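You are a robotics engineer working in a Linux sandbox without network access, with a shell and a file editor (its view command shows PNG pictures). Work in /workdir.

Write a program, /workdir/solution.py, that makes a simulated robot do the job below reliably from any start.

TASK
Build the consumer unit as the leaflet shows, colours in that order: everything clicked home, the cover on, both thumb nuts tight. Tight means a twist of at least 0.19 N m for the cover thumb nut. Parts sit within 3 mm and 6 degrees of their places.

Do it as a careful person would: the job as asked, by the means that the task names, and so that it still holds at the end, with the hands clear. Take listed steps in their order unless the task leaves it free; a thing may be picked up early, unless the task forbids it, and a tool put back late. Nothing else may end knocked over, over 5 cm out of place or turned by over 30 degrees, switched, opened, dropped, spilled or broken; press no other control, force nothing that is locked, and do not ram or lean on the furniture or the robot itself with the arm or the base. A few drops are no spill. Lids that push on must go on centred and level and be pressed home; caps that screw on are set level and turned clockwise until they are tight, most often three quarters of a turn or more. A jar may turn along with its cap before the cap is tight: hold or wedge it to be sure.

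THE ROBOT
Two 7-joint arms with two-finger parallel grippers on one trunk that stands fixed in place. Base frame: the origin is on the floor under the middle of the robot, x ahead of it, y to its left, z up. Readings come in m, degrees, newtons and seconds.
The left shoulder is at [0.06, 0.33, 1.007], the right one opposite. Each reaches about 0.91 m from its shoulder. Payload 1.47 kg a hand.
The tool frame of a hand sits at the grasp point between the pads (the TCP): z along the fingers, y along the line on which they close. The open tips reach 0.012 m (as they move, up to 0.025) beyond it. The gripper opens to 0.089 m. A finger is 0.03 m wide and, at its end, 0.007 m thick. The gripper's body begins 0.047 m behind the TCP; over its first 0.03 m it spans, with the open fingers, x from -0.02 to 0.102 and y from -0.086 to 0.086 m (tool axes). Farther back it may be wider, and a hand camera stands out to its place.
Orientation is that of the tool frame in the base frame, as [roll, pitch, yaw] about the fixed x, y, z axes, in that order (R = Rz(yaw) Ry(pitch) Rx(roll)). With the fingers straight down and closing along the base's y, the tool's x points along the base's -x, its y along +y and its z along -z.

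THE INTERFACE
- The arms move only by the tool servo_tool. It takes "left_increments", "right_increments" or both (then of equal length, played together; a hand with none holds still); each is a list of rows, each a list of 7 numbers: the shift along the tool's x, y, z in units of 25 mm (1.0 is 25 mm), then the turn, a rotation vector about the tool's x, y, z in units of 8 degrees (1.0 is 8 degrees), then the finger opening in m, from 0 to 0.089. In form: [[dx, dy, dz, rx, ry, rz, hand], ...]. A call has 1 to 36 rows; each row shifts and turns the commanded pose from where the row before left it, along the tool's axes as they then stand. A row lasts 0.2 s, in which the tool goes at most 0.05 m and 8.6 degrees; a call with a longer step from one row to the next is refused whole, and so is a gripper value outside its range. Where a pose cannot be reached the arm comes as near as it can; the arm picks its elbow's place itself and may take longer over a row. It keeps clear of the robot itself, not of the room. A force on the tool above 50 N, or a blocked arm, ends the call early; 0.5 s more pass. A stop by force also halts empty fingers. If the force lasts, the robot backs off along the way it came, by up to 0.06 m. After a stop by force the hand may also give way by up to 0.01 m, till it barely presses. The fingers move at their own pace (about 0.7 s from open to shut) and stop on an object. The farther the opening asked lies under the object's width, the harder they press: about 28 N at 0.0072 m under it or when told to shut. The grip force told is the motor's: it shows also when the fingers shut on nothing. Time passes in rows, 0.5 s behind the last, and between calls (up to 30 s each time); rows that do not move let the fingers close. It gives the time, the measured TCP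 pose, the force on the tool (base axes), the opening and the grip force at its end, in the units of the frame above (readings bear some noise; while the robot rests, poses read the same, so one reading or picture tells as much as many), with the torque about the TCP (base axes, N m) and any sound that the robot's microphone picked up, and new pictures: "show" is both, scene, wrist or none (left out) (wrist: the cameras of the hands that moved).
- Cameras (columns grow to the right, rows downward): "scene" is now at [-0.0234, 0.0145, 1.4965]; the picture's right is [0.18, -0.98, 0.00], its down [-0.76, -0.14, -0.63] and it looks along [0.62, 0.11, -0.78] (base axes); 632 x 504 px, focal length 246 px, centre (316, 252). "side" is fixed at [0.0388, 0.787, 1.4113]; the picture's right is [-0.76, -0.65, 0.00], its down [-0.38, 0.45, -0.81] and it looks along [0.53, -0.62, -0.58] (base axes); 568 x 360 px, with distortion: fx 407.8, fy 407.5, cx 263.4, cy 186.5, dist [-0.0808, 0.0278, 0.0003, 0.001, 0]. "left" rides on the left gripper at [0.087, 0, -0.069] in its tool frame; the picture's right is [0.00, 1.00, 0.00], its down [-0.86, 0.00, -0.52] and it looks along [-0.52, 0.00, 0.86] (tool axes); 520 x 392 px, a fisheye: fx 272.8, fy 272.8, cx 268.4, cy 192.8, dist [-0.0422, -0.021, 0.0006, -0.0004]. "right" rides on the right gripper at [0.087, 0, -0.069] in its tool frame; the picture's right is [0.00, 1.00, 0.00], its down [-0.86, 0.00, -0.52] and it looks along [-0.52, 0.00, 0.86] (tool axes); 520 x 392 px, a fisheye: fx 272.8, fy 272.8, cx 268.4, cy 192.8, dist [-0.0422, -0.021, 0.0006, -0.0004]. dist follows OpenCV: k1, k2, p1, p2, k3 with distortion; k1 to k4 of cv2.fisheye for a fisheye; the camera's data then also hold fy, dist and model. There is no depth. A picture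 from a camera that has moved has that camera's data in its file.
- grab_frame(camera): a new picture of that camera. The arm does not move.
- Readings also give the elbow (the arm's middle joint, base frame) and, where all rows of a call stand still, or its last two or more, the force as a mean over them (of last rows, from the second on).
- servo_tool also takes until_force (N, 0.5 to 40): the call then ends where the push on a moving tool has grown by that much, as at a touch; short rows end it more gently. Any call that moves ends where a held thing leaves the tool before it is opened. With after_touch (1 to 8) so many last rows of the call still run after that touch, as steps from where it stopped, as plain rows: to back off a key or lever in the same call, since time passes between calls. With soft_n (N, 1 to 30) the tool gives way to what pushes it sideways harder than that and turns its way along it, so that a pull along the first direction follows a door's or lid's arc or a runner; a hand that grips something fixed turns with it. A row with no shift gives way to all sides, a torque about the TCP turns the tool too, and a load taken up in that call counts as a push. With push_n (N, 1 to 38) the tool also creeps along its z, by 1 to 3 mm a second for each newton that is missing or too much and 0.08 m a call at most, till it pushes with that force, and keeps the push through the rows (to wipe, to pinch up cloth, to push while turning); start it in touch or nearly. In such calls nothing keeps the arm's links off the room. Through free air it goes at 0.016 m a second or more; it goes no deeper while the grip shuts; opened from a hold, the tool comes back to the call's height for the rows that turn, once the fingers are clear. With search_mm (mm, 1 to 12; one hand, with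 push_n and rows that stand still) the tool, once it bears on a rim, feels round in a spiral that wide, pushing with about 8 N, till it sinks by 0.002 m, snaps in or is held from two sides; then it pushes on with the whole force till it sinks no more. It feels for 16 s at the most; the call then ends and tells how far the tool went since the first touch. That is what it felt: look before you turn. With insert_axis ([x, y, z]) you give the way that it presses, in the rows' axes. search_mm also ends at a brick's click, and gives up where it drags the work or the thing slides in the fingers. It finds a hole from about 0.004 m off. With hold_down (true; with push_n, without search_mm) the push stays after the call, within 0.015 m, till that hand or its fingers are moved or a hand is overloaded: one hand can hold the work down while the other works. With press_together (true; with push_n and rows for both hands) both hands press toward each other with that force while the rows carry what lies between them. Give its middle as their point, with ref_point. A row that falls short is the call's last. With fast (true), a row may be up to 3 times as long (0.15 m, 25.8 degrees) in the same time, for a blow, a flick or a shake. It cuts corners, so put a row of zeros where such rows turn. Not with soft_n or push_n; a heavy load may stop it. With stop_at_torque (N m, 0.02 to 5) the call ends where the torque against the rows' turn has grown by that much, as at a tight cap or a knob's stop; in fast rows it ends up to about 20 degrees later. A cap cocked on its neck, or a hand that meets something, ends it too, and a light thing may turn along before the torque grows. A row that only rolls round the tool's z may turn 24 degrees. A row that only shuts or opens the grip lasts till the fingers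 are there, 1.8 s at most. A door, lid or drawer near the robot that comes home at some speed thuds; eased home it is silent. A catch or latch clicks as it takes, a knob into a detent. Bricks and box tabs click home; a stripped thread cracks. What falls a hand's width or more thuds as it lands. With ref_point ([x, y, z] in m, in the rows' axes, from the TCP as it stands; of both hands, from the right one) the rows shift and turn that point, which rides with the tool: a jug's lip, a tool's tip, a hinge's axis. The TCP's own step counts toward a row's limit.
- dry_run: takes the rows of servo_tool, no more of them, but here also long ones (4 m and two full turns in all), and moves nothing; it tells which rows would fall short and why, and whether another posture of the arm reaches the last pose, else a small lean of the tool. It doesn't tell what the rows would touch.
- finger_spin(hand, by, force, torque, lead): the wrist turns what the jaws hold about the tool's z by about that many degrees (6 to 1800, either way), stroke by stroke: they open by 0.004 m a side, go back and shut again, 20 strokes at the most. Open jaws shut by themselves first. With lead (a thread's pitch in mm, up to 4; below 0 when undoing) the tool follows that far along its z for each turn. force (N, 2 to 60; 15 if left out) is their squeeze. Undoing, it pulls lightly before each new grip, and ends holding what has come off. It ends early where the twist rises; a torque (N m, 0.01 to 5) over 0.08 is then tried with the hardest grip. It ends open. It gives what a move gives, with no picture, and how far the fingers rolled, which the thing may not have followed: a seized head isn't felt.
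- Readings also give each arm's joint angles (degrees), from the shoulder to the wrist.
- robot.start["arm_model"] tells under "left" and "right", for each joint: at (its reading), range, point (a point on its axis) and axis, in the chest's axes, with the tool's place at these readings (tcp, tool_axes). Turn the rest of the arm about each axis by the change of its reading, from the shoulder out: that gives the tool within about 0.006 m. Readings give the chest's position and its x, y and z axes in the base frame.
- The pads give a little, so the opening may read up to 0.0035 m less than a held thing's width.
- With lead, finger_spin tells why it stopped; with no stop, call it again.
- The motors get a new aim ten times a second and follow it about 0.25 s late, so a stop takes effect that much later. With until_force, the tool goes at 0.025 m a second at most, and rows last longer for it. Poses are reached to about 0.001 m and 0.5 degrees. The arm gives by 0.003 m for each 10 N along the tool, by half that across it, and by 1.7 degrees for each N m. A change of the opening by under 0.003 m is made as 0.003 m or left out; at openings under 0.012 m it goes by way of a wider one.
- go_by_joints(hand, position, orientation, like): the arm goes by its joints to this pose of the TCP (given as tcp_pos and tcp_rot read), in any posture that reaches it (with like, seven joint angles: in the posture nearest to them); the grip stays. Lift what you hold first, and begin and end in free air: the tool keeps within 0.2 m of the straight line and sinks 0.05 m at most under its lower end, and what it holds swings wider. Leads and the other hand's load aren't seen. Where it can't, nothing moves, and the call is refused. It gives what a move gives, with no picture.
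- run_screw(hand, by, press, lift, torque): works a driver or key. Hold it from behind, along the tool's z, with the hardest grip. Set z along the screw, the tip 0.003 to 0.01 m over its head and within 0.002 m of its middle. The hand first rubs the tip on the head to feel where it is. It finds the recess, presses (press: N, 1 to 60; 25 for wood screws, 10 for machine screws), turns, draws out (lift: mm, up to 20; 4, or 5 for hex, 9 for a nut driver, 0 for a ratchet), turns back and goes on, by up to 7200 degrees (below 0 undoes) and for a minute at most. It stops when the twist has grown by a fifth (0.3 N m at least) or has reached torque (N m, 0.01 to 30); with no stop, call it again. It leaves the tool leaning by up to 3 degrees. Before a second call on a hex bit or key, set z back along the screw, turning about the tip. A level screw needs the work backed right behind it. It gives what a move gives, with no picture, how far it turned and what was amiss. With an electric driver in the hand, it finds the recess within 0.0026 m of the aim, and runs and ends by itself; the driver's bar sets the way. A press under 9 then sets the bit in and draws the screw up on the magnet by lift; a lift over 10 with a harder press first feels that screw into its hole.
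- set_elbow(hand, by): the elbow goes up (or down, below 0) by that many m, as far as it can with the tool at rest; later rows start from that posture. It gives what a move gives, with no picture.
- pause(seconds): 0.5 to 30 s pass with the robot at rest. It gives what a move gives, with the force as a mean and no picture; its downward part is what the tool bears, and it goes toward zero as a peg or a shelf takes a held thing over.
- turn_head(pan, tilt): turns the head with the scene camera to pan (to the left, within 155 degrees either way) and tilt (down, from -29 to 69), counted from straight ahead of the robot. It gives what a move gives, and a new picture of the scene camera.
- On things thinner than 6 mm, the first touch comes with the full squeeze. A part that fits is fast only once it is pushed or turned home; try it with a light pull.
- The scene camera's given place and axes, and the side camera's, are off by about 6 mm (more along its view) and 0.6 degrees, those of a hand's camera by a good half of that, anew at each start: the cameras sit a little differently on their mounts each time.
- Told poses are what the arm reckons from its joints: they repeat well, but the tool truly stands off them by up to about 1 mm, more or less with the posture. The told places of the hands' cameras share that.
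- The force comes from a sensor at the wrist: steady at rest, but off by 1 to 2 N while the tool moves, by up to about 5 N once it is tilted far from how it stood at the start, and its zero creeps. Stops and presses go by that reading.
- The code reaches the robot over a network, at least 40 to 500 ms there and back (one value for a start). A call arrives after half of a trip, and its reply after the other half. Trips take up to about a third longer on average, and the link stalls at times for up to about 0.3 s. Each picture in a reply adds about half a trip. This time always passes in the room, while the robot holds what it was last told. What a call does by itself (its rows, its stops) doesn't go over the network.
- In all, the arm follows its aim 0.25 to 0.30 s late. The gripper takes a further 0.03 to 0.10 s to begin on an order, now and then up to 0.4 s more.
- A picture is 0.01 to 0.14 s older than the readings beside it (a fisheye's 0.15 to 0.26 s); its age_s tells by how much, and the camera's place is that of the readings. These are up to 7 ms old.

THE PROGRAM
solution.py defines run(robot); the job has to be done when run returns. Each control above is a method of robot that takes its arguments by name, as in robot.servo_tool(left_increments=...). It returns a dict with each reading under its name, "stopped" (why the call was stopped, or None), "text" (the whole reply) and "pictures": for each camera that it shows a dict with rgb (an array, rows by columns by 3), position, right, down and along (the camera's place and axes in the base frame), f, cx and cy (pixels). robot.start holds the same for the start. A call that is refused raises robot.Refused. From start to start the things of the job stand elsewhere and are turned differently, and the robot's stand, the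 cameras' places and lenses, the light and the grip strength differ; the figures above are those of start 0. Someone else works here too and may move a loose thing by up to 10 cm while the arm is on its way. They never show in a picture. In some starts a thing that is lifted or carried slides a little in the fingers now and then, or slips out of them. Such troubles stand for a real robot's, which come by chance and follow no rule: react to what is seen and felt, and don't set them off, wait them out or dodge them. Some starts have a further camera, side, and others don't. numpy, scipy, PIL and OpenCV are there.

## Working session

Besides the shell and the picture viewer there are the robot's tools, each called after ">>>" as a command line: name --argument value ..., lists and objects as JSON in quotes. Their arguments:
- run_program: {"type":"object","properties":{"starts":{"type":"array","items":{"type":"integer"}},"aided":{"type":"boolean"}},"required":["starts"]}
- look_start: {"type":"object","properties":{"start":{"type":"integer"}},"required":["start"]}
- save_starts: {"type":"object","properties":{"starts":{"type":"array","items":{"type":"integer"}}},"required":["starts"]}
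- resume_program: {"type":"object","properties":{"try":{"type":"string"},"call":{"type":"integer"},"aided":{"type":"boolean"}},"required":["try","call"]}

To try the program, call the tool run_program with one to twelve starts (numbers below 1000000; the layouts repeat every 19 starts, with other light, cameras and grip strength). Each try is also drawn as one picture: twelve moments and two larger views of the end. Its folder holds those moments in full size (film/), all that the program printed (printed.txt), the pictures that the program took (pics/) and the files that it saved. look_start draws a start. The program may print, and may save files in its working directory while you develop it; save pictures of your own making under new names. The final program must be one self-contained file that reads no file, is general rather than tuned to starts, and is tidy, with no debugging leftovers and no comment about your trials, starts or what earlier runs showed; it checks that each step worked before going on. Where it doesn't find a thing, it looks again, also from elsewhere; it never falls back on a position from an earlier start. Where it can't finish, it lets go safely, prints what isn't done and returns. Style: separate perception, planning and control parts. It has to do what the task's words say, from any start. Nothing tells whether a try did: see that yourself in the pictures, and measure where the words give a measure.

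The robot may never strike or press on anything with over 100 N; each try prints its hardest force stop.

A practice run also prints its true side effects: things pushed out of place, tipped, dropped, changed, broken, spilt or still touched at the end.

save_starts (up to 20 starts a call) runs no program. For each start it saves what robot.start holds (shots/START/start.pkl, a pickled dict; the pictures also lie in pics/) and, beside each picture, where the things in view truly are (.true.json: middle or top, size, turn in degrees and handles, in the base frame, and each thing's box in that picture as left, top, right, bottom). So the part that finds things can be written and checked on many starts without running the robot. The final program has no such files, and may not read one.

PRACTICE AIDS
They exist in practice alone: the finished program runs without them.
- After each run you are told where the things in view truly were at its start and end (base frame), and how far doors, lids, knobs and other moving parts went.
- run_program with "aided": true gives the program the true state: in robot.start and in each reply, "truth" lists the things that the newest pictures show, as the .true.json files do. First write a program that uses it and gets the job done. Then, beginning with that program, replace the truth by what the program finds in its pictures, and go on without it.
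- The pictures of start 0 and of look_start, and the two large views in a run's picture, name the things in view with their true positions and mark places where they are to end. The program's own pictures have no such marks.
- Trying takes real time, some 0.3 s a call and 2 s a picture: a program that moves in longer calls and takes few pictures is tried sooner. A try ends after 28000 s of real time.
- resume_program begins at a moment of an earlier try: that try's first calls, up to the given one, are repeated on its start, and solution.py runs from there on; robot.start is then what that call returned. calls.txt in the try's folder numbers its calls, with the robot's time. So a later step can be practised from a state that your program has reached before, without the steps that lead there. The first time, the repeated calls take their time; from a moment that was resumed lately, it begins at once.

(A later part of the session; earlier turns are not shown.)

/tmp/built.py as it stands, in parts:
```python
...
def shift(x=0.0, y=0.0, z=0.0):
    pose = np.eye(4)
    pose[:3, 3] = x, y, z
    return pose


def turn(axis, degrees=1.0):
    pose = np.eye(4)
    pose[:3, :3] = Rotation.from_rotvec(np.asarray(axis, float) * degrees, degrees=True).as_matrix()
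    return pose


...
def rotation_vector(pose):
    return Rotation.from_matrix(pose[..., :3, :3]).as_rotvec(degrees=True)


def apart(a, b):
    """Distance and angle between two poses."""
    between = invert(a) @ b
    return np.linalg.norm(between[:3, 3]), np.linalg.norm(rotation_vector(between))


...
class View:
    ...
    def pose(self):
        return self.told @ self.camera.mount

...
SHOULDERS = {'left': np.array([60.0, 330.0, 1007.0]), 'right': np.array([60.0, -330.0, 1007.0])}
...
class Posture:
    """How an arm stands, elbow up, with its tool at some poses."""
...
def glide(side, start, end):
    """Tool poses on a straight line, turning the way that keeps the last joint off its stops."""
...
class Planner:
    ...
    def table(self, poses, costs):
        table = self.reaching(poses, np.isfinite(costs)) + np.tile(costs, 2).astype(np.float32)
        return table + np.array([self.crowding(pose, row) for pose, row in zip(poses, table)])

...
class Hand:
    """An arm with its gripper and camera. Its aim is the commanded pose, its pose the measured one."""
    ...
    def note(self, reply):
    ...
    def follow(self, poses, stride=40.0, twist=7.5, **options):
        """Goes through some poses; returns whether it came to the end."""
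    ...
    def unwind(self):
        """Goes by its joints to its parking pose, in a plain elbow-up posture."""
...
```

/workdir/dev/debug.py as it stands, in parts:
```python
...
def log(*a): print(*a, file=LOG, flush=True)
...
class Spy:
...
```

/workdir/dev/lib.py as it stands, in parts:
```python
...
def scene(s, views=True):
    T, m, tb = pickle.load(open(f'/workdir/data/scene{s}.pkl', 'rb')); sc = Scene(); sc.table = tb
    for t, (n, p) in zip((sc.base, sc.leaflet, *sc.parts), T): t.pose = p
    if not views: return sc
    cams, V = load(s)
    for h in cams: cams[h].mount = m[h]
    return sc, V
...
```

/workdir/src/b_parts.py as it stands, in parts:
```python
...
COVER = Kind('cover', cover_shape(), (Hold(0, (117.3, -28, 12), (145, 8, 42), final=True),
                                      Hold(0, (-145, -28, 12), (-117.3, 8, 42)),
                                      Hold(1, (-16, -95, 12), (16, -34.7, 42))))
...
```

```bash
cd /workdir && cat src/e_scene.py dev/debug.py dev/mk.py dev/kin.py dev/lib.py dev/plan_all.py; ls runs dev
```

```text
# ======================================================================================================
# Perception: what is believed of the whole table
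# ======================================================================================================

USUAL_TABLE_HEIGHT = 740.0
SEARCH_ORDER = (*reversed(MODULES), NEUTRAL_BAR, EARTH_BAR, NUT, GROMMET, BLANK)    # what hides others first


def showing(views, thing):
    """The views that show a good part of a large thing."""
    probes = carry(thing.pose, np.array([[x, y, 0] for x in (-60, 60) for y in (0, 60)]))
    return [view for view in views if view.shows(view.pixels(probes)).sum() >= 2]


class Scene:
    """The table, the base, the leaflet and the parts. A thing's pose is None while it is not known."""

    def __init__(self):
        self.level = USUAL_TABLE_HEIGHT
        self.table = None
        self.base, self.leaflet = Thing(BASE), Thing(LEAFLET)
        self.parts = [Thing(kind) for kind, _ in BUILD]
        self.lost = {}      # the things that have to be looked for, each with where it was last

    def known(self, *left_out):
        things = (self.base, self.leaflet, *self.parts)
        return [thing for thing in things if thing.pose is not None and thing not in left_out]

    def loose(self):
        return [part for part in self.parts if not part.fitted]

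    def find_base(self, views):
        """Finds the base roughly, with cameras whose mounts are not yet known."""
        score, pose = Search(views, [], self.level).find_large(BASE)
        self.base.pose = pose if score > 0.15 else None
        return self.base.pose is not None

    def calibrate(self, views):
        """Finds the cameras' mounts, the table's height and the base's pose from many views of the base."""
        base, poses = self.base, []

        def adjust(camera, stages, height_spread):
            mount, start = camera.mount, base.pose

            def apply(values):
                camera.mount = mount @ nudge(values[:6])
                base.pose = shift(*values[6:9]) @ spun(start, values[9])

            own = showing([view for view in views if view.camera is camera], base)
            contours = fit(base, own, [], apply, [4, 4, 4, 0.5, 0.5, 0.5, 20, 20, height_spread, 5], stages)
            return support(contours, base.pose)[0]

        cameras = list({id(view.camera): view.camera for view in views}.values())
        for camera in cameras:
            adjust(camera, COARSE[:1] * 2 + COARSE * 2 + FINE, 10)
            poses.append(base.pose)
        seen_level = np.mean([pose[2, 3] for pose in poses])
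        if abs(seen_level - self.level) > 5:
            self.level = seen_level
        shares = []
        for index, camera in enumerate(cameras):
            base.pose = shift(z=self.level - poses[index][2, 3]) @ poses[index]
            shares.append(adjust(camera, COARSE[1:] + FINE * 2, 1e-4))
            poses[index] = base.pose
        base.pose = pose_from(np.mean(poses, 0)[:3, 3], np.mean(poses, 0)[:3, :3])
        return min(shares) > 0.55

    def find_missing(self, views, area=WORK_AREA):
        """Looks for every thing whose pose is not known."""
        search = Search(views, self.known(), self.level)
        for thing in (*(part for part in self.parts if part.kind is COVER), self.leaflet):
            if thing.pose is None:
                score, thing.pose = search.find_large(thing.kind, area)
                if score * fit_standing(thing, showing(views, thing), search.known, COARSE[:1] + COARSE + FINE)[0] > 0.15:
                    search.add(thing)
                else:
                    thing.pose = None
        for part in (part for kind in SEARCH_ORDER for part in self.parts if part.kind is kind):
            if part.pose is None:
                score, pose = search.find_small(part.kind, area)
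                if score > 0.15:
                    part.pose = pose
                    search.add(part)
        if self.table is None:
            self.table = search.table_outline()

    def lose(self, thing):
        self.lost[thing], thing.pose = thing.centre[:2], None

    def check(self, view, thing):
        """Refits a thing that should be in a view, and notes whatever is no longer where it was."""
        share, count = fit_standing(thing, [view], self.known(thing), COARSE[1:] + FINE)
        if share < 0.55 or count < 12:
            self.lose(thing)
        for other in self.gone(view):
            self.lose(other)

    def track_base(self, view):
        """Refits the base as the arm now reckons it; keeps the old pose if too little of it shows."""
        base, start = self.base, self.base.pose
        others = [thing for thing in self.known(base) if not thing.fitted]
        whole = Thing(Kind('unit', Shape([solid.moved(invert(start) @ thing.pose) for thing in self.known(*others)
                                          for solid in thing.kind.shape.solids])), start)
        share, count = fit_standing(whole, [view], others, FINE, spread=(0.5, 0.5, 0.05))
        if share > 0.6 and count > 60 and apart(start, whole.pose)[0] < 3:
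            for thing in self.known(*others):
                thing.pose = whole.pose @ invert(start) @ thing.pose

    def track_in_hand(self, thing, view, grasp):
        """The tool's pose in a held part's frame as a view shows it, or None if the view does not bear it out."""
        tip = shift(z=finger_reach(grasp.width) - 5)

        def apply(values):
            thing.pose = view.tool @ tip @ nudge(values) @ invert(grasp.tool @ tip)

        twist = 0.5 if thing.kind.symmetry else 1e-3
        contours = fit(thing, [view], self.known(thing), apply, [3, 0.3, 3, 0.5, 3, twist], COARSE * 2 + FINE)
        share, count = support(contours, thing.pose)
        return invert(thing.pose) @ view.tool if share > 0.5 and count >= 10 else None

    def gone(self, view):
        """The loose things that a view should show plainly, but does not."""
        missing = []
        for thing in (part for part in self.loose() if part.pose is not None):
            offset = view.eye - thing.centre
            if offset[2] > 0.55 * np.linalg.norm(offset) and view.shows(view.pixels(thing.centre)):
                contour = Contour(view, thing, self.known(thing))
                pixels, normals, _ = contour.project(thing.pose)
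                seen = contour.by_colour(pixels, normals, 5)[1][contour.contrasting] > 0.2
                if len(seen) > 25 and seen.mean() < 0.3:
                    missing.append(thing)
        return missing



# ---- development wrapper
import pickle, base64, time, traceback
np.set_printoptions(precision=1, suppress=True, linewidth=200)
LOG = open('log.txt', 'w')
def log(*a): print(*a, file=LOG, flush=True)
KINDS = {k.name: k for k in list(globals().values()) if isinstance(k, Kind)}
class Spy:
    def __init__(s, robot, n0): s.r, s.n, s.clock, s.start, s.Refused, s.last = robot, n0, 0, robot.start, robot.Refused, None
    def __getattr__(s, name):
        f = getattr(s.r, name)
        def g(**kw):
            s.n += 1
            r = f(**kw)
            if 'clock' in r: s.clock = r['clock']; s.last = r
            extra = [l[:150] for l in r['text'].split('\n') if l and not l.startswith(('clock', 'left_', 'right_', 'chest', 'head pan', 'left joints', 'right joints', 'every row', 'truth')) and 'as much as was asked' not in l]
            if extra: log('      #%d %s' % (s.n, name), extra)
            return r
        return g
def dump_state(A):
    sc = A.scene; things = (sc.base, sc.leaflet, *sc.parts)
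    return dict(n=A.robot.n, level=sc.level, table=sc.table, things=[(t.pose, t.fitted) for t in things], lost={things.index(t): v for t, v in sc.lost.items()},
                busy=A.busy and A.busy.side, hands={h: (x.aim, x.opening, x.camera.__dict__) for h, x in A.hands.items()})
def load_state(A, S):
    sc = A.scene; things = (sc.base, sc.leaflet, *sc.parts); sc.level, sc.table = S['level'], S['table']
    for t, (p, f) in zip(things, S['things']): t.pose, t.fitted = p, f
    sc.lost = {things[i]: v for i, v in S['lost'].items()}; A.busy = A.hands.get(S['busy'])
    for h, (aim, op, cam) in S['hands'].items():
        x = A.hands[h]; x.aim, x.opening = aim, op; x.camera = Camera.__new__(Camera); x.camera.__dict__.update(cam)
def wrap(cls, name, before=None, after=None):
    f = getattr(cls, name) if not isinstance(cls, dict) else cls[name]
    def g(*a, **k):
        c = before(*a, **k) if before else None
        try: r = f(*a, **k)
        except Trouble as e:
            if not getattr(e, 'told', 0): log('   TROUBLE in', name, e); e.told = 1
            raise
        if after: after(c, r, *a, **k)
        return r
    if isinstance(cls, dict): cls[name] = g
    else: setattr(cls, name, g)
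def delta(a, b):
    d = invert(a) @ b; return np.r_[d[:3, 3], rotation_vector(d)]
STATES, SHOTS, G = {}, [], {}
def b_plan(A, kind, place, *a):
    STATES[A.robot.n] = dump_state(A); return time.process_time()
def a_plan(t, st, A, kind, *r):
    G.pop('seat', 0)
    if st is None: return log('#%d NO PLAN' % A.robot.n, kind.name)
    g = st.grasp; a, b = st.source @ g.tool, st.target @ g.tool
    log(f'#{A.robot.n} t{A.robot.clock:.0f} {st.part.kind.name} r{st.part.rest} {st.source[:2, 3].round()} {st.side} w{g.width:.0f} lean {lean_of(a):.0f}/{lean_of(b):.0f} roll {Posture(st.side, a).roll:.0f}/{Posture(st.side, b).roll:.0f}',
        'FINAL' if st.final else f'-> {st.target[:2, 3].round()}', 'tip', (g.tool @ shift(z=finger_reach(g.width)))[:3, 3], f'c{st.cost:.1f} cpu{time.process_time() - t:.1f}')
wrap(Assembly, 'plan', b_plan, a_plan)
def a_snap(c, r, h):
    d = dict(r[0]); d.update(hand=h.side, gap=r[1] / 1000, tag=h.robot.n, state=dump_state(G['A']) if all(x.camera for x in G['A'].hands.values()) else None, truth=h.robot.last.get('truth'))
    d['rgb'] = cv2.imencode('.png', d['rgb'])[1]; SHOTS.append(d)
wrap(Hand, 'snap', None, a_snap)
wrap(Scene, 'check', lambda s, v, t: t.pose, lambda p, r, s, v, t: log('   check #%d' % G['A'].robot.n, 'lost' if t.pose is None else delta(p, t.pose), [x.kind.name for x in s.lost] or ''))
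wrap(Scene, 'track_in_hand', None, lambda c, r, s, t, v, g: log('   inhand #%d' % G['A'].robot.n, None if r is None else delta(g.tool, r)))
wrap(Scene, 'track_base', lambda s, v: s.base.pose, lambda p, r, s, v: log('   base', delta(p, s.base.pose)[[0, 1, 5]], s.base.pose[:2, 3]))
def a_feel(c, r, h, target, force, stride=5):
    if 'seat' in G: log('     feel', force, r, G['A'].scene.base.pose[:3, :3].T @ (h.pose - G['seat'])[:3, 3], h.sounds, 'gap %.1f' % h.gap)
    elif r: log('     feel', force, 'stopped %.1f above' % (h.pose - target)[2, 3])
wrap(Hand, 'feel', None, a_feel)
for fn in ('click_home', 'lower_over', 'screw_down'):
    if fn in globals(): wrap(globals(), fn, lambda h, seat, *a: G.update(seat=seat), lambda *a: G.pop('seat', 0))
wrap(globals(), 'pick_up', lambda *a: G.pop('seat', 0), lambda c, r, h, tool, w: log('   picked gap %.1f' % h.gap, 'J', np.round(h.robot.last[h.side + '_joint angles']).astype(int)))
wrap(Assembly, 'take'); wrap(Assembly, 'install'); wrap(Assembly, 'put_aside')
def a_survey(c, r, A):
    sc = A.scene; log('survey: level', sc.level, 'base', sc.base.pose[:2, 3], 'missing', [t.kind.name for t in (sc.leaflet, *sc.parts) if t.pose is None], 'cpu %.0f' % time.process_time())
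wrap(Assembly, 'survey', None, a_survey)
_init = Assembly.__init__
def init(A, robot):
    _init(A, robot); G['A'] = A
    if STATE: load_state(A, pickle.loads(base64.b64decode(STATE)))
Assembly.__init__ = init
_run = run
def run(robot):
    spy = Spy(robot, N0)
    try: _run(spy)
    except Exception: log(traceback.format_exc()[-700:]); print('EXC', traceback.format_exc()[-100:])
    log('end #%d t%.0f cpu %.0f' % (spy.n, spy.clock, time.process_time()), 'loose', [p.kind.name for p in G['A'].scene.loose()])
    pickle.dump(STATES, open('states.pkl', 'wb')); pickle.dump(SHOTS, open('shots.pkl', 'wb'))
"""mk.py [run-folder call] [+extra.py]: builds solution.py with the development wrapper; 'final' builds it bare."""
import sys, glob, pickle, base64
src = ''.join(open(f).read() for f in sorted(glob.glob('/workdir/src/*.py')))
args = [a for a in sys.argv[1:] if not a.startswith('+')]
if args != ['final']:
    state, n0 = None, 0
    if args:
        n0 = int(args[1]); S = pickle.load(open(f'/workdir/{args[0]}/states.pkl', 'rb'))[n0]; state = base64.b64encode(pickle.dumps(S)).decode()
    src += open('/workdir/dev/debug.py').read() + f'STATE, N0 = {state!r}, {n0}\n'
    src += ''.join(open(a[1:]).read() for a in sys.argv[1:] if a.startswith('+'))
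compile(src, 'solution.py', 'exec'); open('/workdir/solution.py', 'w').write(src)

class Chain:
    def __init__(s, model, chest):
        s.q0 = np.radians(model['at']); s.lim = np.radians(model['range'])
        s.pt = np.array(model['point']) + chest
        s.ax = np.array(model['axis'], float); s.ax /= np.linalg.norm(s.ax, axis=1)[:, None]
        s.p0 = np.array(model['tcp']) + chest
        u, _, vt = np.linalg.svd(np.array(model['tool_axes']).T); s.R0 = u @ vt
        s.K = np.array([[[0, -a[2], a[1]], [a[2], 0, -a[0]], [-a[1], a[0], 0]] for a in s.ax])
    def fk(s, q):
        q = np.atleast_2d(q); n = len(q)
        R = np.tile(np.eye(3), (n, 1, 1)); t = np.zeros((n, 3)); P = []; A = []
        for i in range(7):
            P.append(R @ s.pt[i] + t); A.append(R @ s.ax[i])
            d = (q[:, i] - s.q0[i])[:, None, None]
            Ri = np.eye(3) + np.sin(d) * s.K[i] + (1 - np.cos(d)) * (s.K[i] @ s.K[i])
            R = R @ Ri; t = P[-1] - R @ s.pt[i]
        return R @ s.p0 + t, R @ s.R0, np.stack(P, 1), np.stack(A, 1)
    def ik(s, p, R, q, iters=60):
        q = np.array(np.broadcast_to(q, (len(p), 7)))
        for it in range(iters):
            pp, RR, P, A = s.fk(q)
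            e = np.concatenate([p - pp, 0.2 * Rot.from_matrix(R @ RR.transpose(0, 2, 1)).as_rotvec()], 1)
            J = np.concatenate([np.cross(A, pp[:, None] - P), 0.2 * A], 2).transpose(0, 2, 1)
            H = J @ J.transpose(0, 2, 1) + 3e-4 * np.eye(6)
            dq = (J.transpose(0, 2, 1) @ np.linalg.solve(H, e[..., None]))[..., 0]
            dq *= np.minimum(1, 0.4 / (np.abs(dq).max(1, keepdims=True) + 1e-9))
            q = np.clip(q + dq, s.lim[:, 0] + 0.03, s.lim[:, 1] - 0.03)
        return q, np.linalg.norm(e, axis=1)

class Bot:
    def __init__(s, robot, model=None):
        s.robot = robot; s.last = robot.start; s.shots = []
        model = robot.start.get('arm_model') or MODEL
        if 'left_tcp_pos' not in s.last: s.last = robot.pause(seconds=0.5)
        s.cmd = {h: s.pose(h) for h in ('left', 'right')}
        s.chain = {h: Chain(model[h], np.array([0, 0, 1.007])) for h in ('left', 'right')}
        s.grip = {h: s.last[h + '_finger_gap'] for h in ('left', 'right')}
    def pose(s, h): return np.array(s.last[h + '_tcp_pos']), rpy(s.last[h + '_tcp_rot'])
    def q(s, h): return np.radians(s.last[h + '_joint angles'])
    def solve(s, h, p, R):
        c = s.chain[h]; sg = -1 if h == 'left' else 1
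        az = np.degrees(np.arctan2(p[1] - c.pt[0][1], p[0] - c.pt[0][0]))
        seeds = np.radians([[sg * (az + b * 0.5), 30, -sg * b, 80, 0, 60, j7] for b in (0, -30, 30) for j7 in (-120, 0, 120)])
        q, e = c.ik(np.tile(p, (len(seeds), 1)), np.tile(R, (len(seeds), 1, 1)), seeds)
        d = np.degrees(q)
        cost = e * 1e4 + (np.abs(d[:, 2]) + np.abs(d[:, 4])) / 100 + np.maximum(np.abs(d[:, 6]) - 150, 0) / 10
        k = cost.argmin()
        return q[k], e[k]
    def go(s, h, p, R):
        q, e = s.solve(h, np.array(p, float), R)
        if e > 0.001: print('unreachable', h, p, e); return None
        try:
            s.last = s.robot.go_by_joints(hand=h, position=[float(v) for v in p], orientation=[float(v) for v in to_rpy(R)], like=[float(v) for v in np.degrees(q)])
        except s.robot.Refused as ex:
            print('refused', ex); return None
        s.cmd[h] = (np.array(p, float), R)
        if s.last['stopped']: print('go', h, s.last['stopped'])
        return s.last
    def servo(s, h, rows, **kw):
        s.last = s.robot.servo_tool(**{h + '_increments': rows}, **kw)
        if s.last['stopped'] or 'push_n' in kw: s.cmd[h] = s.pose(h)
        return s.last
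    def move(s, h, p, R=None, grip=None, step=0.04, turn=8.0, **kw):
        p0, R0 = s.cmd[h]
        if R is None: R = R0
        s.cmd[h] = (np.array(p, float), R)
        if grip is not None: s.grip[h] = grip
        rows = Arm.rows(None, p0, R0, np.array(p, float), R, min(0.089, s.grip[h]), step, turn)
        for i in range(0, len(rows), 36):
            r = s.servo(h, rows[i:i + 36], **kw)
            if r['stopped']: break
        return r
    def hand(s, h, g):
        s.grip[h] = g
        return s.servo(h, [[0, 0, 0, 0, 0, 0, g]])
    def snap(s, h, tag=''):
        r = s.robot.grab_frame(camera=h); d = dict(r['pictures'][h]); d['tcp'] = s.pose(h) if h in s.chain else None
        d['hand'] = h; d['tag'] = tag; d['gap'] = s.last.get(h + '_finger_gap'); d['truth'] = r.get('truth')
        s.shots.append(d); return d
    def view(s, h, target, dist, yaw, tilt=0.0, tag=''):
        R = Rz(yaw) @ Ry(tilt) @ DOWN
        p = np.array(target) - dist * (R @ CAM_R[:, 2]) - R @ CAM_P
        if s.go(h, p, R) is None: return None
        s.last = s.robot.pause(seconds=0.5)
        return s.snap(h, tag)
    def say(s, h, tag):
        r = s.last
        extra = [l for l in r['text'].split('\n') if l and not l.startswith(('clock', 'left_', 'right_', 'chest', 'head pan', 'left joints', 'right joints'))]
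        print(tag, 't', r['clock'], r[h + '_tcp_pos'], r[h + '_tcp_rot'], 'F', r[h + '_ft_force'], 'T', r[h + '_torque'], 'gap', r[h + '_finger_gap'], r[h + '_finger_force'], (r['stopped'] or '')[:60], [e[:200] for e in extra if e != r['stopped']])
    def save(s): pickle.dump(s.shots, open('shots.pkl', 'wb'))

UP = np.array([0, 0, 1.])
def tip(g): return 0.012 + np.sqrt(0.055 ** 2 - (g / 2 - 0.008) ** 2) - 0.0411
B0 = np.array([0.69535, 0.13561, 0.74]); BR = Rz(-89.87)
def W(x, y, z): return B0 + BR @ np.array([x, y, z]) * 1e-3

MODEL = {'left': {'at': [52.0, -19.24, -14.32, 114.02, -4.69, 84.68, -140.91], 'range': [[-175.0, 175.0], [-116.0, 118.0], [-175.0, 175.0], [-3.0, 181.0], [-175.0, 175.0], [-95.0, 178.0], [-175.0, 175.0]], 'point': [[0.06, 0.33, 0.0], [0.06, 0.33, 0.0], [0.0005, 0.4061, 0.2766], [0.0403, 0.3762, 0.2934], [0.3154, 0.1626, 0.3386], [0.3154, 0.1626, 0.3386], [0.3745, 0.1149, 0.2416]], 'axis': [[0.0, 0.0, -1.0], [0.788, 0.6157, 0.0], [0.2029, -0.2597, -0.9441], [0.6197, 0.7806, -0.0815], [-0.7751, 0.625, 0.0926], [0.6277, 0.7785, -0.0002], [0.0, 0.0002, 1.0]], 'slides': [False, False, False, False, False, False, False], 'tcp': [0.3745, 0.1149, 0.0918], 'tool_axes': [[-1.0, -0.0037, 0.0], [-0.0037, 1.0, -0.0002], [0.0, -0.0002, -1.0]]}, 'right': {'at': [80.76, -31.8, -47.48, 121.67, -23.14, 81.79, -138.49], 'range': [[-175.0, 175.0], [-116.0, 118.0], [-175.0, 175.0], [-3.0, 181.0], [-175.0, 175.0], [-95.0, 178.0], [-175.0, 175.0]], 'point': [[0.06, -0.33, 0.0], [0.06, -0.33, 0.0], [0.0352, -0.4824, 0.249], [0.0782, -0.4589, 0.2677], [0.3602, -0.2506, 0.2893], [0.3602, -0.2506, 0.2893], [0.4172, -0.2004, 0.1923]], 'axis': [[0.0, 0.0, 1.0], [-0.987, 0.1605, 0.0], [-0.0846, -0.5202, 0.8499], [-0.5665, 0.7268, 0.3884], [0.7421, 0.6549, -0.143], [-0.6617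, 0.7497, -0.0006], [0.0002, -0.0006, -1.0]], 'slides': [False, False, False, False, False, False, False], 'tcp': [0.4172, -0.2005, 0.0425], 'tool_axes': [[-1.0, 0.0014, -0.0002], [0.0014, 1.0, -0.0006], [0.0002, -0.0006, -1.0]]}}
import sys, glob, pickle, time, re, os
_src = ''.join(open(f).read() for f in sorted(glob.glob('/workdir/src/*.py')))
open('/tmp/built.py', 'w').write(_src)
exec(compile(_src, '/tmp/built.py', 'exec'))
np.set_printoptions(precision=2, suppress=True, linewidth=200)
def load(s, path=None):
    S = pickle.load(open(path or f'/workdir/data/s{s}.pkl', 'rb'))
    cams = {h: Camera([d for d in S if d['hand'] == h]) for h in ('left', 'right') if any(d['hand'] == h for d in S)}
    V = []
    for d in S:
        if d['hand'] not in cams: continue
        v = View(cams[d['hand']], d, d['gap'] * 1000); v.raw = d['rgb']; v.hand = d['hand']; v.tag = d['tag']; V.append(v)
    return cams, V
def truth(s):
    out = []; cur = None
    for l in open('/workdir/data/all.txt'):
        if l.startswith('=='): cur = int(l.split()[-1]); continue
        if cur == s % 19:
            m = re.match(r'\s*(.*?) (\[.*?\]) (\[.*?\]) (\S+) (\S+)', l)
            out.append((m[1], np.array(eval(m[2])) * 1000, float(m[4]), float(m[5])))
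    return out
def overlay(v, things, sc=2, fingers=True):
    raw = v.raw if hasattr(v, 'raw') else np.clip(v.rgb * 220, 0, 255).astype(np.uint8)
    im = cv2.resize(raw[:, :, ::-1], None, fx=sc, fy=sc, interpolation=cv2.INTER_CUBIC).copy()
    if fingers:
        cs, _ = cv2.findContours(cv2.resize(v.clear, None, fx=sc, fy=sc).astype(np.uint8), cv2.RETR_LIST, cv2.CHAIN_APPROX_NONE); cv2.drawContours(im, cs, -1, (0, 255, 255), 1)
    for t in things:
        c = Contour(v, t, [o for o in things if o is not t])
        if not len(c.points): continue
        for u, k in zip((c.project(t.pose)[0] + 0.5) * sc - 0.5, c.contrasting):
            cv2.circle(im, (int(u[0] * 16), int(u[1] * 16)), 10, (255, 0, 255) if k else (255, 255, 0), -1, cv2.LINE_AA, 4)
    return im
def sheet(ims, cols, fn):
    H = max(i.shape[0] for i in ims); W = max(i.shape[1] for i in ims)
    m = np.zeros((H * -(-len(ims) // cols), W * min(cols, len(ims)), 3), np.uint8)
    for j, i in enumerate(ims): m[j // cols * H:j // cols * H + i.shape[0], j % cols * W:j % cols * W + i.shape[1]] = i
    cv2.imwrite(fn, m)
KINDS = {k.name: k for k in list(globals().values()) if isinstance(k, Kind)}
def scene(s, views=True):
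    T, m, tb = pickle.load(open(f'/workdir/data/scene{s}.pkl', 'rb')); sc = Scene(); sc.table = tb
    for t, (n, p) in zip((sc.base, sc.leaflet, *sc.parts), T): t.pose = p
    if not views: return sc
    cams, V = load(s)
    for h in cams: cams[h].mount = m[h]
    return sc, V
def shots(run):
    S = pickle.load(open(glob.glob(f'/workdir/runs/{run}*')[0] + '/shots.pkl', 'rb'))
    for d in S: d['rgb'] = cv2.imdecode(d['rgb'], 1)
    return {d['tag']: d for d in S}
def restore(S):
    sc = Scene(); things = (sc.base, sc.leaflet, *sc.parts); sc.level, sc.table = S['level'], S['table']
    for t, (p, f) in zip(things, S['things']): t.pose, t.fitted = p, f
    cams = {}
    for h, (aim, op, cam) in S['hands'].items(): cams[h] = Camera.__new__(Camera); cams[h].__dict__.update(cam)
    return sc, cams
def view_of(d):
    sc, cams = restore(d['state']); v = View(cams[d['hand']], d, d['gap'] * 1000); v.raw = d['rgb']; v.hand = d['hand']; return sc, v
exec(open('dev/lib.py').read())
def desc(st):
    g=st.grasp; a=st.source@g.tool; b=st.target@g.tool
    return f"{st.side[0].upper()} w{g.width:.0f} lean{lean_of(a):.0f}/{lean_of(b):.0f} roll{Posture(st.side,a).roll:.0f}/{Posture(st.side,b).roll:.0f}" + ('' if st.final else f' ->{st.target[:2,3].round()}')
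for s in map(int,sys.argv[2:]):
    sc=scene(s,False); t0=time.time(); n=0; worst=[]
    for kind,place in BUILD:
        goal=sc.base.pose@place; t=time.time()
        c=[p for p in sc.loose() if p.kind is kind and p.pose is not None]
        if not c: print('  missing',kind.name); continue
        line=[]; r=None; first=None
        for k in range(5):
            steps=[x for x in (Planner(sc,p).next_step(goal) for p in c) if x]
            if not steps: line.append('NO PLAN'); c[0].pose=goal; c[0].fitted=True; first=99; break
            st=min(steps,key=lambda x:x.cost); n+=1
            if r is None: r=(st.part.rest, st.part.pose[:2,3].round()); first=st.cost
            line.append(desc(st)); st.part.pose=st.target; c=[st.part]
            if st.final: st.part.fitted=True; break
        if first>float(sys.argv[1]): print(f'  {kind.name[:9]:9} {r} c{first:.1f} t{time.time()-t:.1f}', ' | '.join(line))
    print('layout',s,'steps',n,'time',round(time.time()-t0),flush=True)
dev:
ba.py
base.py
cam.py
debug.py
e1.py
e10.py
e2.py
e3.py
e4.py
e5.py
e6.py
e7.py
e8.py
e9.py
ed.py
fit.py
fitbase.py
fitparts.py
kin.py
lib.py
mk.py
plan_all.py
sheet.py
show.py
up.py

runs:
002_start1
003_start0
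004_start1
004_start2
004_start3
004_start4
004_start5
004_start6
005_start0
006_start0
007_start0
008_start0
009_start0
010_start0
011_start0
012_start0
012_start1
012_start2
012_start3
012_start4
012_start5
012_start6
012_start7
012_start8
012_start9
013_start10
013_start11
013_start12
013_start13
013_start14
013_start15
013_start16
013_start17
013_start18
014_start0
015_start0
016_start0
```

```bash
cd /workdir && ls -ld --time-style=full-iso runs/012* runs/013* | awk '{print $7,$9}' | cut -c1-8,19- ; ls runs/016_start0; cat runs/016_start0/log.txt | cut -c1-230 | grep -v "feel" | tail -50; head -c 600 runs/016_start0/calls.txt
```

```text
18:40:20 runs/012_start0
18:39:46 runs/012_start1
18:40:19 runs/012_start2
18:39:48 runs/012_start3
18:40:16 runs/012_start4
18:39:45 runs/012_start5
18:40:13 runs/012_start6
18:39:57 runs/012_start7
18:40:02 runs/012_start8
18:40:13 runs/012_start9
18:43:02 runs/013_start10
18:43:08 runs/013_start11
18:43:11 runs/013_start12
18:43:07 runs/013_start13
18:43:10 runs/013_start14
18:43:22 runs/013_start15
18:43:16 runs/013_start16
18:43:13 runs/013_start17
18:43:06 runs/013_start18
calls.txt
film
film.png
log.txt
pics
printed.txt
shots.pkl
solution.py
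states.pkl
      #402 servo_tool ['the right forearm leant on something, up to 8 N', 'stops so far: 1']
      #403 servo_tool ['the right forearm leant on something, up to 9 N', 'heard: snap', 'stops so far: 1']
      #404 servo_tool ['the right forearm leant on something, up to 5 N', 'stops so far: 1']
      #405 servo_tool ['the right forearm leant on something, up to 6 N', 'stops so far: 1']
#405 t947 purple breaker r0 [598. -39.] left w45 lean 0/0 roll -68/-73 FINAL tip [13.  0. 50.] c3.8 cpu3.5
      #407 servo_tool ['the right forearm leant on something, up to 5 N', 'stops so far: 1']
      #408 servo_tool ['the right forearm leant on something, up to 5 N', 'stops so far: 1']
      #409 servo_tool ['stops so far: 1']
      #410 servo_tool ['stops so far: 1']
   check #410 [-0.9  0.3  0.   0.   0.  -0.6] 
      #412 servo_tool ['the right forearm leant on something, up to 4 N', 'stops so far: 1']
      #413 servo_tool ['the right forearm leant on something, up to 5 N', 'stops so far: 1']
      #414 servo_tool ['the right forearm leant on something, up to 5 N', 'stops so far: 1']
   picked gap 45.1 J [ 18  49  26  74 -22  61 -57]
      #415 servo_tool ['the right forearm leant on something, up to 7 N', 'stops so far: 1']
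      #416 servo_tool ['stops so far: 1']
      #417 servo_tool ['stops so far: 1']
   inhand #417 [-0.7  0.2 -0.3  0.   0.6  0.3]
   base [ 0.3 -0.4  0. ] [695.  135.2]
      #418 servo_tool ['stops so far: 1']
      #419 servo_tool ['the right forearm leant on something, up to 5 N', 'stops so far: 1']
      #420 servo_tool ['stops so far: 1']
      #421 servo_tool ['the right forearm leant on something, up to 5 N', 'heard: snap', 'stops so far: 1']
      #422 servo_tool ['the right forearm leant on something, up to 5 N', 'stops so far: 1']
      #423 servo_tool ['stops so far: 1']
#423 t988 purple breaker r0 [ 654. -141.] right w45 lean 0/0 roll 71/-43 -> [515.  90.] tip [ 0.  0. 50.] c8.3 cpu2.3
      #424 servo_tool ['the right forearm leant on something, up to 11 N', 'stops so far: 1']
      #425 servo_tool ['the right forearm leant on something, up to 11 N', 'stops so far: 1']
      #426 go_by_joints ['the right forearm leant on something, up to 27 N', 'stops so far: 1']
      #427 dry_run ['right hand would fall short: row 12, 13, 14, 15, 16, 17, 18, 19, 20 (row 12: joint 7 at its end (1 is at the shoulder); short by 0.004 m and 1.0 degre']
   TROUBLE in take out of reach
      #428 servo_tool ['the right forearm leant on something, up to 10 N', 'stops so far: 1']
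      #429 servo_tool ['the right forearm leant on something, up to 17 N', 'stops so far: 1']
      #430 servo_tool ['right hand out of reach, approached as far as the arm can: row 15 (row 15: joint 1 at its end (1 is at the shoulder); short by 0.012 m and 1.0 degrees', 'stops so far: 1']
w(side, spots) if spots else []
             ~~~~~~~~~~~~~^^^^^^^^^^^^^
  File "solution.py", line 1565, in overview
    return self.photograph(side, [viewpoint(side, np.array([*spot, self.scene.level]), 330, tilt=-31) for spot in spots])
           ~~~~~~~~~~~~~~~^^^^^^^^^^^^^^^^^^^^^^^^^^^^^^^^^^^^^^^^^^^^^^^^^^^^^^^^^^^^^^^^^^^^^^^^^^^^^^^^^^^^^^^^^^^^^^^
  File "solution.py", line 1559, in photograph
    self.fly(hand, tool)
    ~~~~~~~~^^^^^^^^^^^^
  File "solution.py", line 1551, in fly
    hand.move(self.route(hand, hand.aim, tool))
    ~~~~~~~~~^^^^^^^^^^^^^^^^^^^^^^^^^^^^^^^^^^
  File "solution.py", line 1370, in move
    raise Trouble(self.stopped)
<run_path>.Trouble: out of reach

end #430 t1005 cpu 72 loose ['purple breaker', 'blue breaker', 'yellow breaker', 'green breaker', 'green breaker', 'cover', 'thumb nut', 'thumb nut', 'blanking plate', 'blanking plate']
1 1.1 s pause
2 2.1 s pause
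3 5.6 s go_by_joints
4 9.0 s go_by_joints
5 12.4 s servo_tool
6 13.2 s servo_tool
7 16.7 s servo_tool
8 17.5 s servo_tool
9 21.4 s servo_tool
10 22.2 s servo_tool
11 25.9 s servo_tool
12 26.7 s servo_tool
13 29.9 s servo_tool
14 30.8 s servo_tool
15 35.4 s servo_tool
16 37.1 s go_by_joints
17 40.3 s servo_tool
18 41.1 s servo_tool
19 44.6 s servo_tool
20 45.4 s servo_tool
21 48.9 s servo_tool
22 49.7 s servo_tool
23 53.4 s servo_tool
24 54.2 s servo_tool
25 57.3 s servo_tool
26 58.1 s servo_tool
27 63.3 s servo_tool
28 64.1 s servo_tool
29 67.8 s servo_tool
30 68.6 
```

```bash
cd /workdir && cat > dev/x_elbow.py <<'EOF'

def run(robot):
    spy = Spy(robot, 0)
    H = {s: Hand(spy, s) for s in SHOULDERS}
    def J(h): return np.round(spy.last[h.side + '_joint angles']).astype(int)
    def say(h, tag): log(f'{tag} t{spy.clock:.1f}', J(h), np.array(spy.last[h.side + '_elbow']) * 1000, 'roll %.0f' % Posture(h.side, h.pose).roll, 'err', np.round(apart(h.pose, h.aim), 1))
    for h in H.values(): h.unwind(); say(h, 'unwind')
    h = H['left']
    def P(x, y, z, yaw, lean=0, ldir=0): return shift(x, y, z) @ turn(Z, ldir) @ turn(Y, -lean) @ turn(Z, yaw - ldir) @ turn(X, 180)
    for k, p in enumerate([P(600, 300, 900, 120), P(690, 0, 900, -150), P(500, 400, 900, 140), P(600, 100, 900, 90, 45, -90), P(690, 100, 900, -90), P(520, 300, 900, -90, 50, 90), P(740, 100, 900, 90)]):
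        h.follow(glide('left', h.aim, p)); say(h, f'fly{k}')
        h.note(spy.set_elbow(hand='left', by=0.15)); say(h, '   up')
        if k in (1, 3): h.note(spy.set_elbow(hand='left', by=0.15)); say(h, '   up2')
    for k, p in enumerate([P(690, 0, 900, -150), P(500, 400, 900, 140), P(600, 100, 900, 90, 45, -90)]):
        h.follow(glide('left', h.aim, p)); say(h, f'fly{k}')
        b = np.degrees(np.arctan2(*Posture('left', p).span[1::-1]))
        q = [float(-b), float(J(h)[1]), 0, float(J(h)[3]), 0, float(J(h)[5]), float(Posture('left', p).roll)]
        h.note(spy.go_by_joints(hand='left', position=(p[:3, 3] / 1000).tolist(), orientation=Rotation.from_matrix(p[:3, :3]).as_euler('xyz', degrees=True).tolist(), like=q)); say(h, '   joints')
    for k, p in enumerate([P(690, 0, 900, -150), P(500, 400, 900, 140), P(520, 380, 900, 130)]):
        b = np.degrees(np.arctan2(*Posture('left', p).span[1::-1]))
        q = [float(-b), 30, 0, 80, 0, 60, float(Posture('left', p).roll)]
        h.note(spy.go_by_joints(hand='left', position=(p[:3, 3] / 1000).tolist(), orientation=Rotation.from_matrix(p[:3, :3]).as_euler('xyz', degrees=True).tolist(), like=q)); h.aim = p; say(h, 'go')
EOF
python dev/mk.py +dev/x_elbow.py
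```

```text
(no output)
```

>>> run_program --starts '[0]'

```text
start 0: the program ran to its end; ended at 112 s after 32 calls; force stops 0; side effects: none; picture: runs/017_start0/film.png
truly, at the start (base frame, m): consumer unit cover middle [0.676, 0.468, 0.761], turned -16.0 degrees; main switch module middle [0.856, -0.231, 0.758], turned 140.0 degrees; surge module middle [0.746, -0.321, 0.749], turned -78.0 degrees; earth leakage module middle [0.598, -0.272, 0.758], turned -102.0 degrees; purple breaker middle [0.654, -0.14, 0.778], turned -91.0 degrees; purple breaker middle [0.598, -0.038, 0.778], turned -103.0 degrees; blue breaker middle [0.769, -0.136, 0.778], turned -99.0 degrees; yellow breaker middle [0.705, -0.194, 0.778], turned -99.0 degrees; green breaker middle [0.585, -0.102, 0.778], turned -95.0 degrees; green breaker middle [0.535, -0.146, 0.778], turned -89.0 degrees; neutral bar middle [0.558, 0.076, 0.747], turned -169.0 degrees; earth bar middle [0.524, 0.243, 0.747], turned -156.0 degrees; cable grommet middle [0.51, -0.212, 0.751], turned -174.0 degrees; cable grommet middle [0.502, 0.157, 0.751], turned 69.0 degrees; blanking plate middle [0.649, -0.352, 0.75], turned 117.0 degrees; cover thumb nut middle [0.458, 0.388, 0.747], turned 21.0 degrees
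truly, at the end (base frame, m): consumer unit cover middle [0.676, 0.468, 0.761], turned -16.0 degrees; main switch module middle [0.856, -0.231, 0.758], turned 140.0 degrees; surge module middle [0.746, -0.321, 0.749], turned -78.0 degrees; earth leakage module middle [0.598, -0.272, 0.758], turned -102.0 degrees; purple breaker middle [0.654, -0.14, 0.778], turned -91.0 degrees; purple breaker middle [0.598, -0.038, 0.778], turned -103.0 degrees; blue breaker middle [0.769, -0.136, 0.778], turned -99.0 degrees; yellow breaker middle [0.705, -0.194, 0.778], turned -99.0 degrees; green breaker middle [0.585, -0.102, 0.778], turned -95.0 degrees; green breaker middle [0.535, -0.146, 0.778], turned -89.0 degrees; neutral bar middle [0.558, 0.076, 0.747], turned -169.0 degrees; earth bar middle [0.524, 0.243, 0.747], turned -156.0 degrees; cable grommet middle [0.51, -0.212, 0.751], turned -174.0 degrees; cable grommet middle [0.502, 0.157, 0.751], turned 69.0 degrees; blanking plate middle [0.649, -0.352, 0.75], turned 117.0 degrees; cover thumb nut middle [0.458, 0.388, 0.747], turned 21.0 degrees
```

```bash
cd /workdir && cut -c1-220 runs/017*/log.txt
```

```text
unwind t5.6 [  3 -34 -12 134  -7  80  -6] [ -63.   347.9 1276.9] roll -13 err [0.6 0.1]
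unwind t9.0 [  5 -35 -14 134  -8  81  -5] [ -64.  -354.1 1276.9] roll 13 err [0.6 0. ]
fly0 t13.8 [  2  17   1 106   0  57 123] [ 198.   323.  1271.1] roll 123 err [0.7 0.3]
      #6 set_elbow ['left hand out of reach, approached as far as the arm can: row 1']
   up t14.7 [  2  17   1 106   0  57 123] [ 197.   323.  1271.2] roll 123 err [0.6 0.3]
fly1 t27.2 [  21   70   36   21  -34   92 -116] [ 319.1  196.1 1067. ] roll -122 err [1.  0.2]
      #9 set_elbow ['left hand out of reach, approached as far as the arm can: row 1']
   up t28.1 [  21   70   36   21  -34   92 -116] [ 319.1  196.1 1067. ] roll -122 err [1.  0.2]
      #10 set_elbow ['left hand out of reach, approached as far as the arm can: row 1']
   up2 t29.0 [  21   70   36   21  -34   92 -116] [ 319.1  196.1 1067. ] roll -122 err [1.  0.2]
fly2 t44.5 [ -6   0  -3 128   0  51 131] [ 112.2  338.  1300. ] roll 131 err [0.5 0.2]
      #13 set_elbow ['left hand out of reach, approached as far as the arm can: row 1']
   up t45.4 [ -6   0  -3 128   0  52 131] [ 113.1  338.1 1299.8] roll 131 err [0.2 0.1]
fly3 t48.8 [ -3  24  14 107  50  54  68] [ 225.   325.1 1255.1] roll 94 err [0.8 0.2]
      #15 set_elbow ['left hand out of reach, approached as far as the arm can: row 1']
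   up t49.7 [ -3  24  14 107  50  54  68] [ 225.   325.1 1255.1] roll 94 err [0.4 0.2]
      #16 set_elbow ['left hand out of reach, approached as far as the arm can: row 1']
   up2 t50.6 [ -3  24  14 107  50  54  68] [ 225.   325.1 1255.1] roll 94 err [0.4 0.2]
fly4 t56.6 [  7  47  23  62 -17  74 -62] [ 303.2  279.9 1170.9] roll -70 err [0.3 0.2]
      #18 set_elbow ['left hand out of reach, approached as far as the arm can: row 1']
   up t57.8 [ 15  45   9  62  -7  73 -67] [ 295.   260.1 1175.8] roll -70 err [0.4 0.2]
fly5 t60.8 [ 26  18  -2 114 -45  78 -44] [ 185.2  269.9 1270. ] roll -73 err [0.3 0.2]
      #20 set_elbow ['left hand out of reach, approached as far as the arm can: row 1']
   up t61.7 [ 26  18  -2 114 -45  78 -44] [ 185.9  269.9 1270. ] roll -73 err [0.4 0.2]
      #21 servo_tool ['left hand out of reach, approached as far as the arm can: row 27 (row 27: the arm is stretched; short by 0.011 m and 6.0 degrees)']
fly6 t67.7 [ 21  67 -11  23   9  90 101] [ 334.9  235.1 1071.8] roll 103 err [0. 0.]
      #22 set_elbow ['left hand out of reach, approached as far as the arm can: row 1']
   up t68.9 [ 21  67 -11  23   9  90 101] [ 334.9  235.1 1071.8] roll 103 err [0.2 0.1]
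fly0 t76.5 [  26   66    6   25   -6   89 -121] [ 316.9  196.  1076. ] roll -122 err [1.7 0.4]
   joints t77.4 [  26   66    6   25   -6   89 -121] [ 317.   196.1 1076.9] roll -122 err [1.8 0.4]
fly1 t93.0 [ 38   0 -47 129   0  51 131] [ 111.  339. 1300.] roll 131 err [2.  0.4]
   joints t94.8 [ 38   0 -47 128   1  52 130] [ 114.   337.1 1300.1] roll 131 err [0.7 0.3]
fly2 t98.2 [ 30  25 -24 105  64  64  61] [ 217.2  265.1 1251. ] roll 94 err [0.4 0.2]
   joints t100.5 [-31  31  47 109  32  44  78] [ 235.9  389.8 1240.2] roll 94 err [0.9 0.1]
go t105.1 [  25   68   15   23  -13   90 -120] [ 317.9  197.  1071. ] roll -122 err [0.7 0.3]
go t110.8 [ -5   0  -4 129   0  51 131] [ 112.  338. 1300.] roll 131 err [0.2 0.2]
go t111.8 [ -4   3  -2 125   0  52 124] [ 129.1  337.1 1296. ] roll 124 err [0.5 0. ]
```

```bash
cd /workdir && export OMP_NUM_THREADS=1 OPENBLAS_NUM_THREADS=1 && cat > /tmp/t.py <<'EOF'
exec(open('dev/lib.py').read())
for s in range(19):
    sc=scene(s,False); L=sc.leaflet.pose
    P=np.array([p.centre for p in sc.parts if p.pose is not None]); c=[p for p in sc.parts if p.kind is COVER][0]
    print(s,'leaf',L[:2,3].round(),round(rotation_vector(L)[2]),'base',sc.base.pose[:2,3].round(),'edge',sc.table.min(0),sc.table.max(0),'parts',P[:,:2].min(0).round(),P[:,:2].max(0).round(),'cover',c.pose[:2,3].round(),round(rotation_vector(c.pose)[2]))
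EOF
python /tmp/t.py; cat dev/ed.py
```

```text
0 leaf [842.  81.] -87 base [695. 135.] edge [ 442. -514.] [1006.  814.] parts [ 458. -362.] [855. 469.] cover [676. 469.] -16
1 leaf [890.   4.] -94 base [696.  35.] edge [ 442. -614.] [1006.  854.] parts [ 470. -432.] [837. 415.] cover [639. 415.] -82
2 leaf [864.  35.] -98 base [695.  35.] edge [ 442. -614.] [1006.  866.] parts [ 478. -440.] [832. 457.] cover [667. 457.] 179
3 leaf [892.   3.] -83 base [695.  85.] edge [ 442. -562.] [1006.  842.] parts [ 468. -359.] [817. 415.] cover [670. 415.] 5
4 leaf [859.  52.] -100 base [645. -16.] edge [ 390. -666.] [1006.  750.] parts [ 427. -501.] [779. 296.] cover [609. 296.] -148
5 leaf [847.  79.] -90 base [646.  85.] edge [ 394. -566.] [1006.  846.] parts [ 439. -417.] [797. 482.] cover [675. 482.] 42
6 leaf [897.  51.] -82 base [694. 135.] edge [ 442. -514.] [1006.  866.] parts [ 456. -288.] [880. 526.] cover [697. 526.] -121
7 leaf [775. -58.] -84 base [645. -15.] edge [ 394. -666.] [1006.  850.] parts [ 445. -529.] [874. 353.] cover [775. 353.] 165
8 leaf [869. -51.] -70 base [645. -15.] edge [ 394. -666.] [1006.  846.] parts [ 451. -553.] [802. 390.] cover [750. 390.] 3
9 leaf [850.  17.] -95 base [695.  34.] edge [ 442. -614.] [1006.  854.] parts [ 486. -491.] [852. 411.] cover [721. 411.] -15
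10 leaf [848.  57.] -99 base [645. -15.] edge [ 390. -666.] [1006.  862.] parts [ 413. -476.] [868. 383.] cover [591. 383.] 98
11 leaf [898. -58.] -84 base [696. -15.] edge [ 442. -662.] [1006.  854.] parts [ 497. -492.] [866. 386.] cover [769. 386.] 70
12 leaf [872. -48.] -97 base [695.  35.] edge [ 442. -614.] [1006.  774.] parts [ 487. -493.] [822. 434.] cover [664. 434.] 172
13 leaf [851. 179.] -93 base [646. 135.] edge [ 394. -514.] [1006.  846.] parts [ 407. -335.] [815. 574.] cover [654. 574.] 70
14 leaf [823. 263.] -90 base [695. 135.] edge [ 442. -514.] [1006.  842.] parts [ 468. -297.] [821. 515.] cover [668. 515.] 73
15 leaf [905. 140.] -102 base [695.  85.] edge [ 442. -566.] [1006.  850.] parts [ 481. -372.] [903. 472.] cover [651. 472.] -19
16 leaf [844. 234.] -81 base [646. 135.] edge [ 390. -514.] [1006.  866.] parts [ 448. -377.] [872. 519.] cover [617. 519.] -121
17 leaf [880. 123.] -98 base [695.  34.] edge [ 442. -614.] [1006.  778.] parts [ 463. -451.] [798. 422.] cover [656. 422.] 70
18 leaf [895. 116.] -92 base [694. 186.] edge [ 442. -466.] [1006.  850.] parts [ 467. -309.] [823. 537.] cover [645. 537.] 174
def edit(path, *pairs):
    p = '/workdir/src/' + path if not path.startswith('/') else path
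    s = open(p).read()
    for a, b in zip(pairs[::2], pairs[1::2]):
        assert s.count(a) == 1, (s.count(a), a)
        s = s.replace(a, b)
    open(p, 'w').write(s)
def between(path, a, b, new):
    p = '/workdir/src/' + path; s = open(p).read(); i = s.index(a); j = s.index(b, i + 1) if b else len(s)
    open(p, 'w').write(s[:i] + new + s[j:])
```

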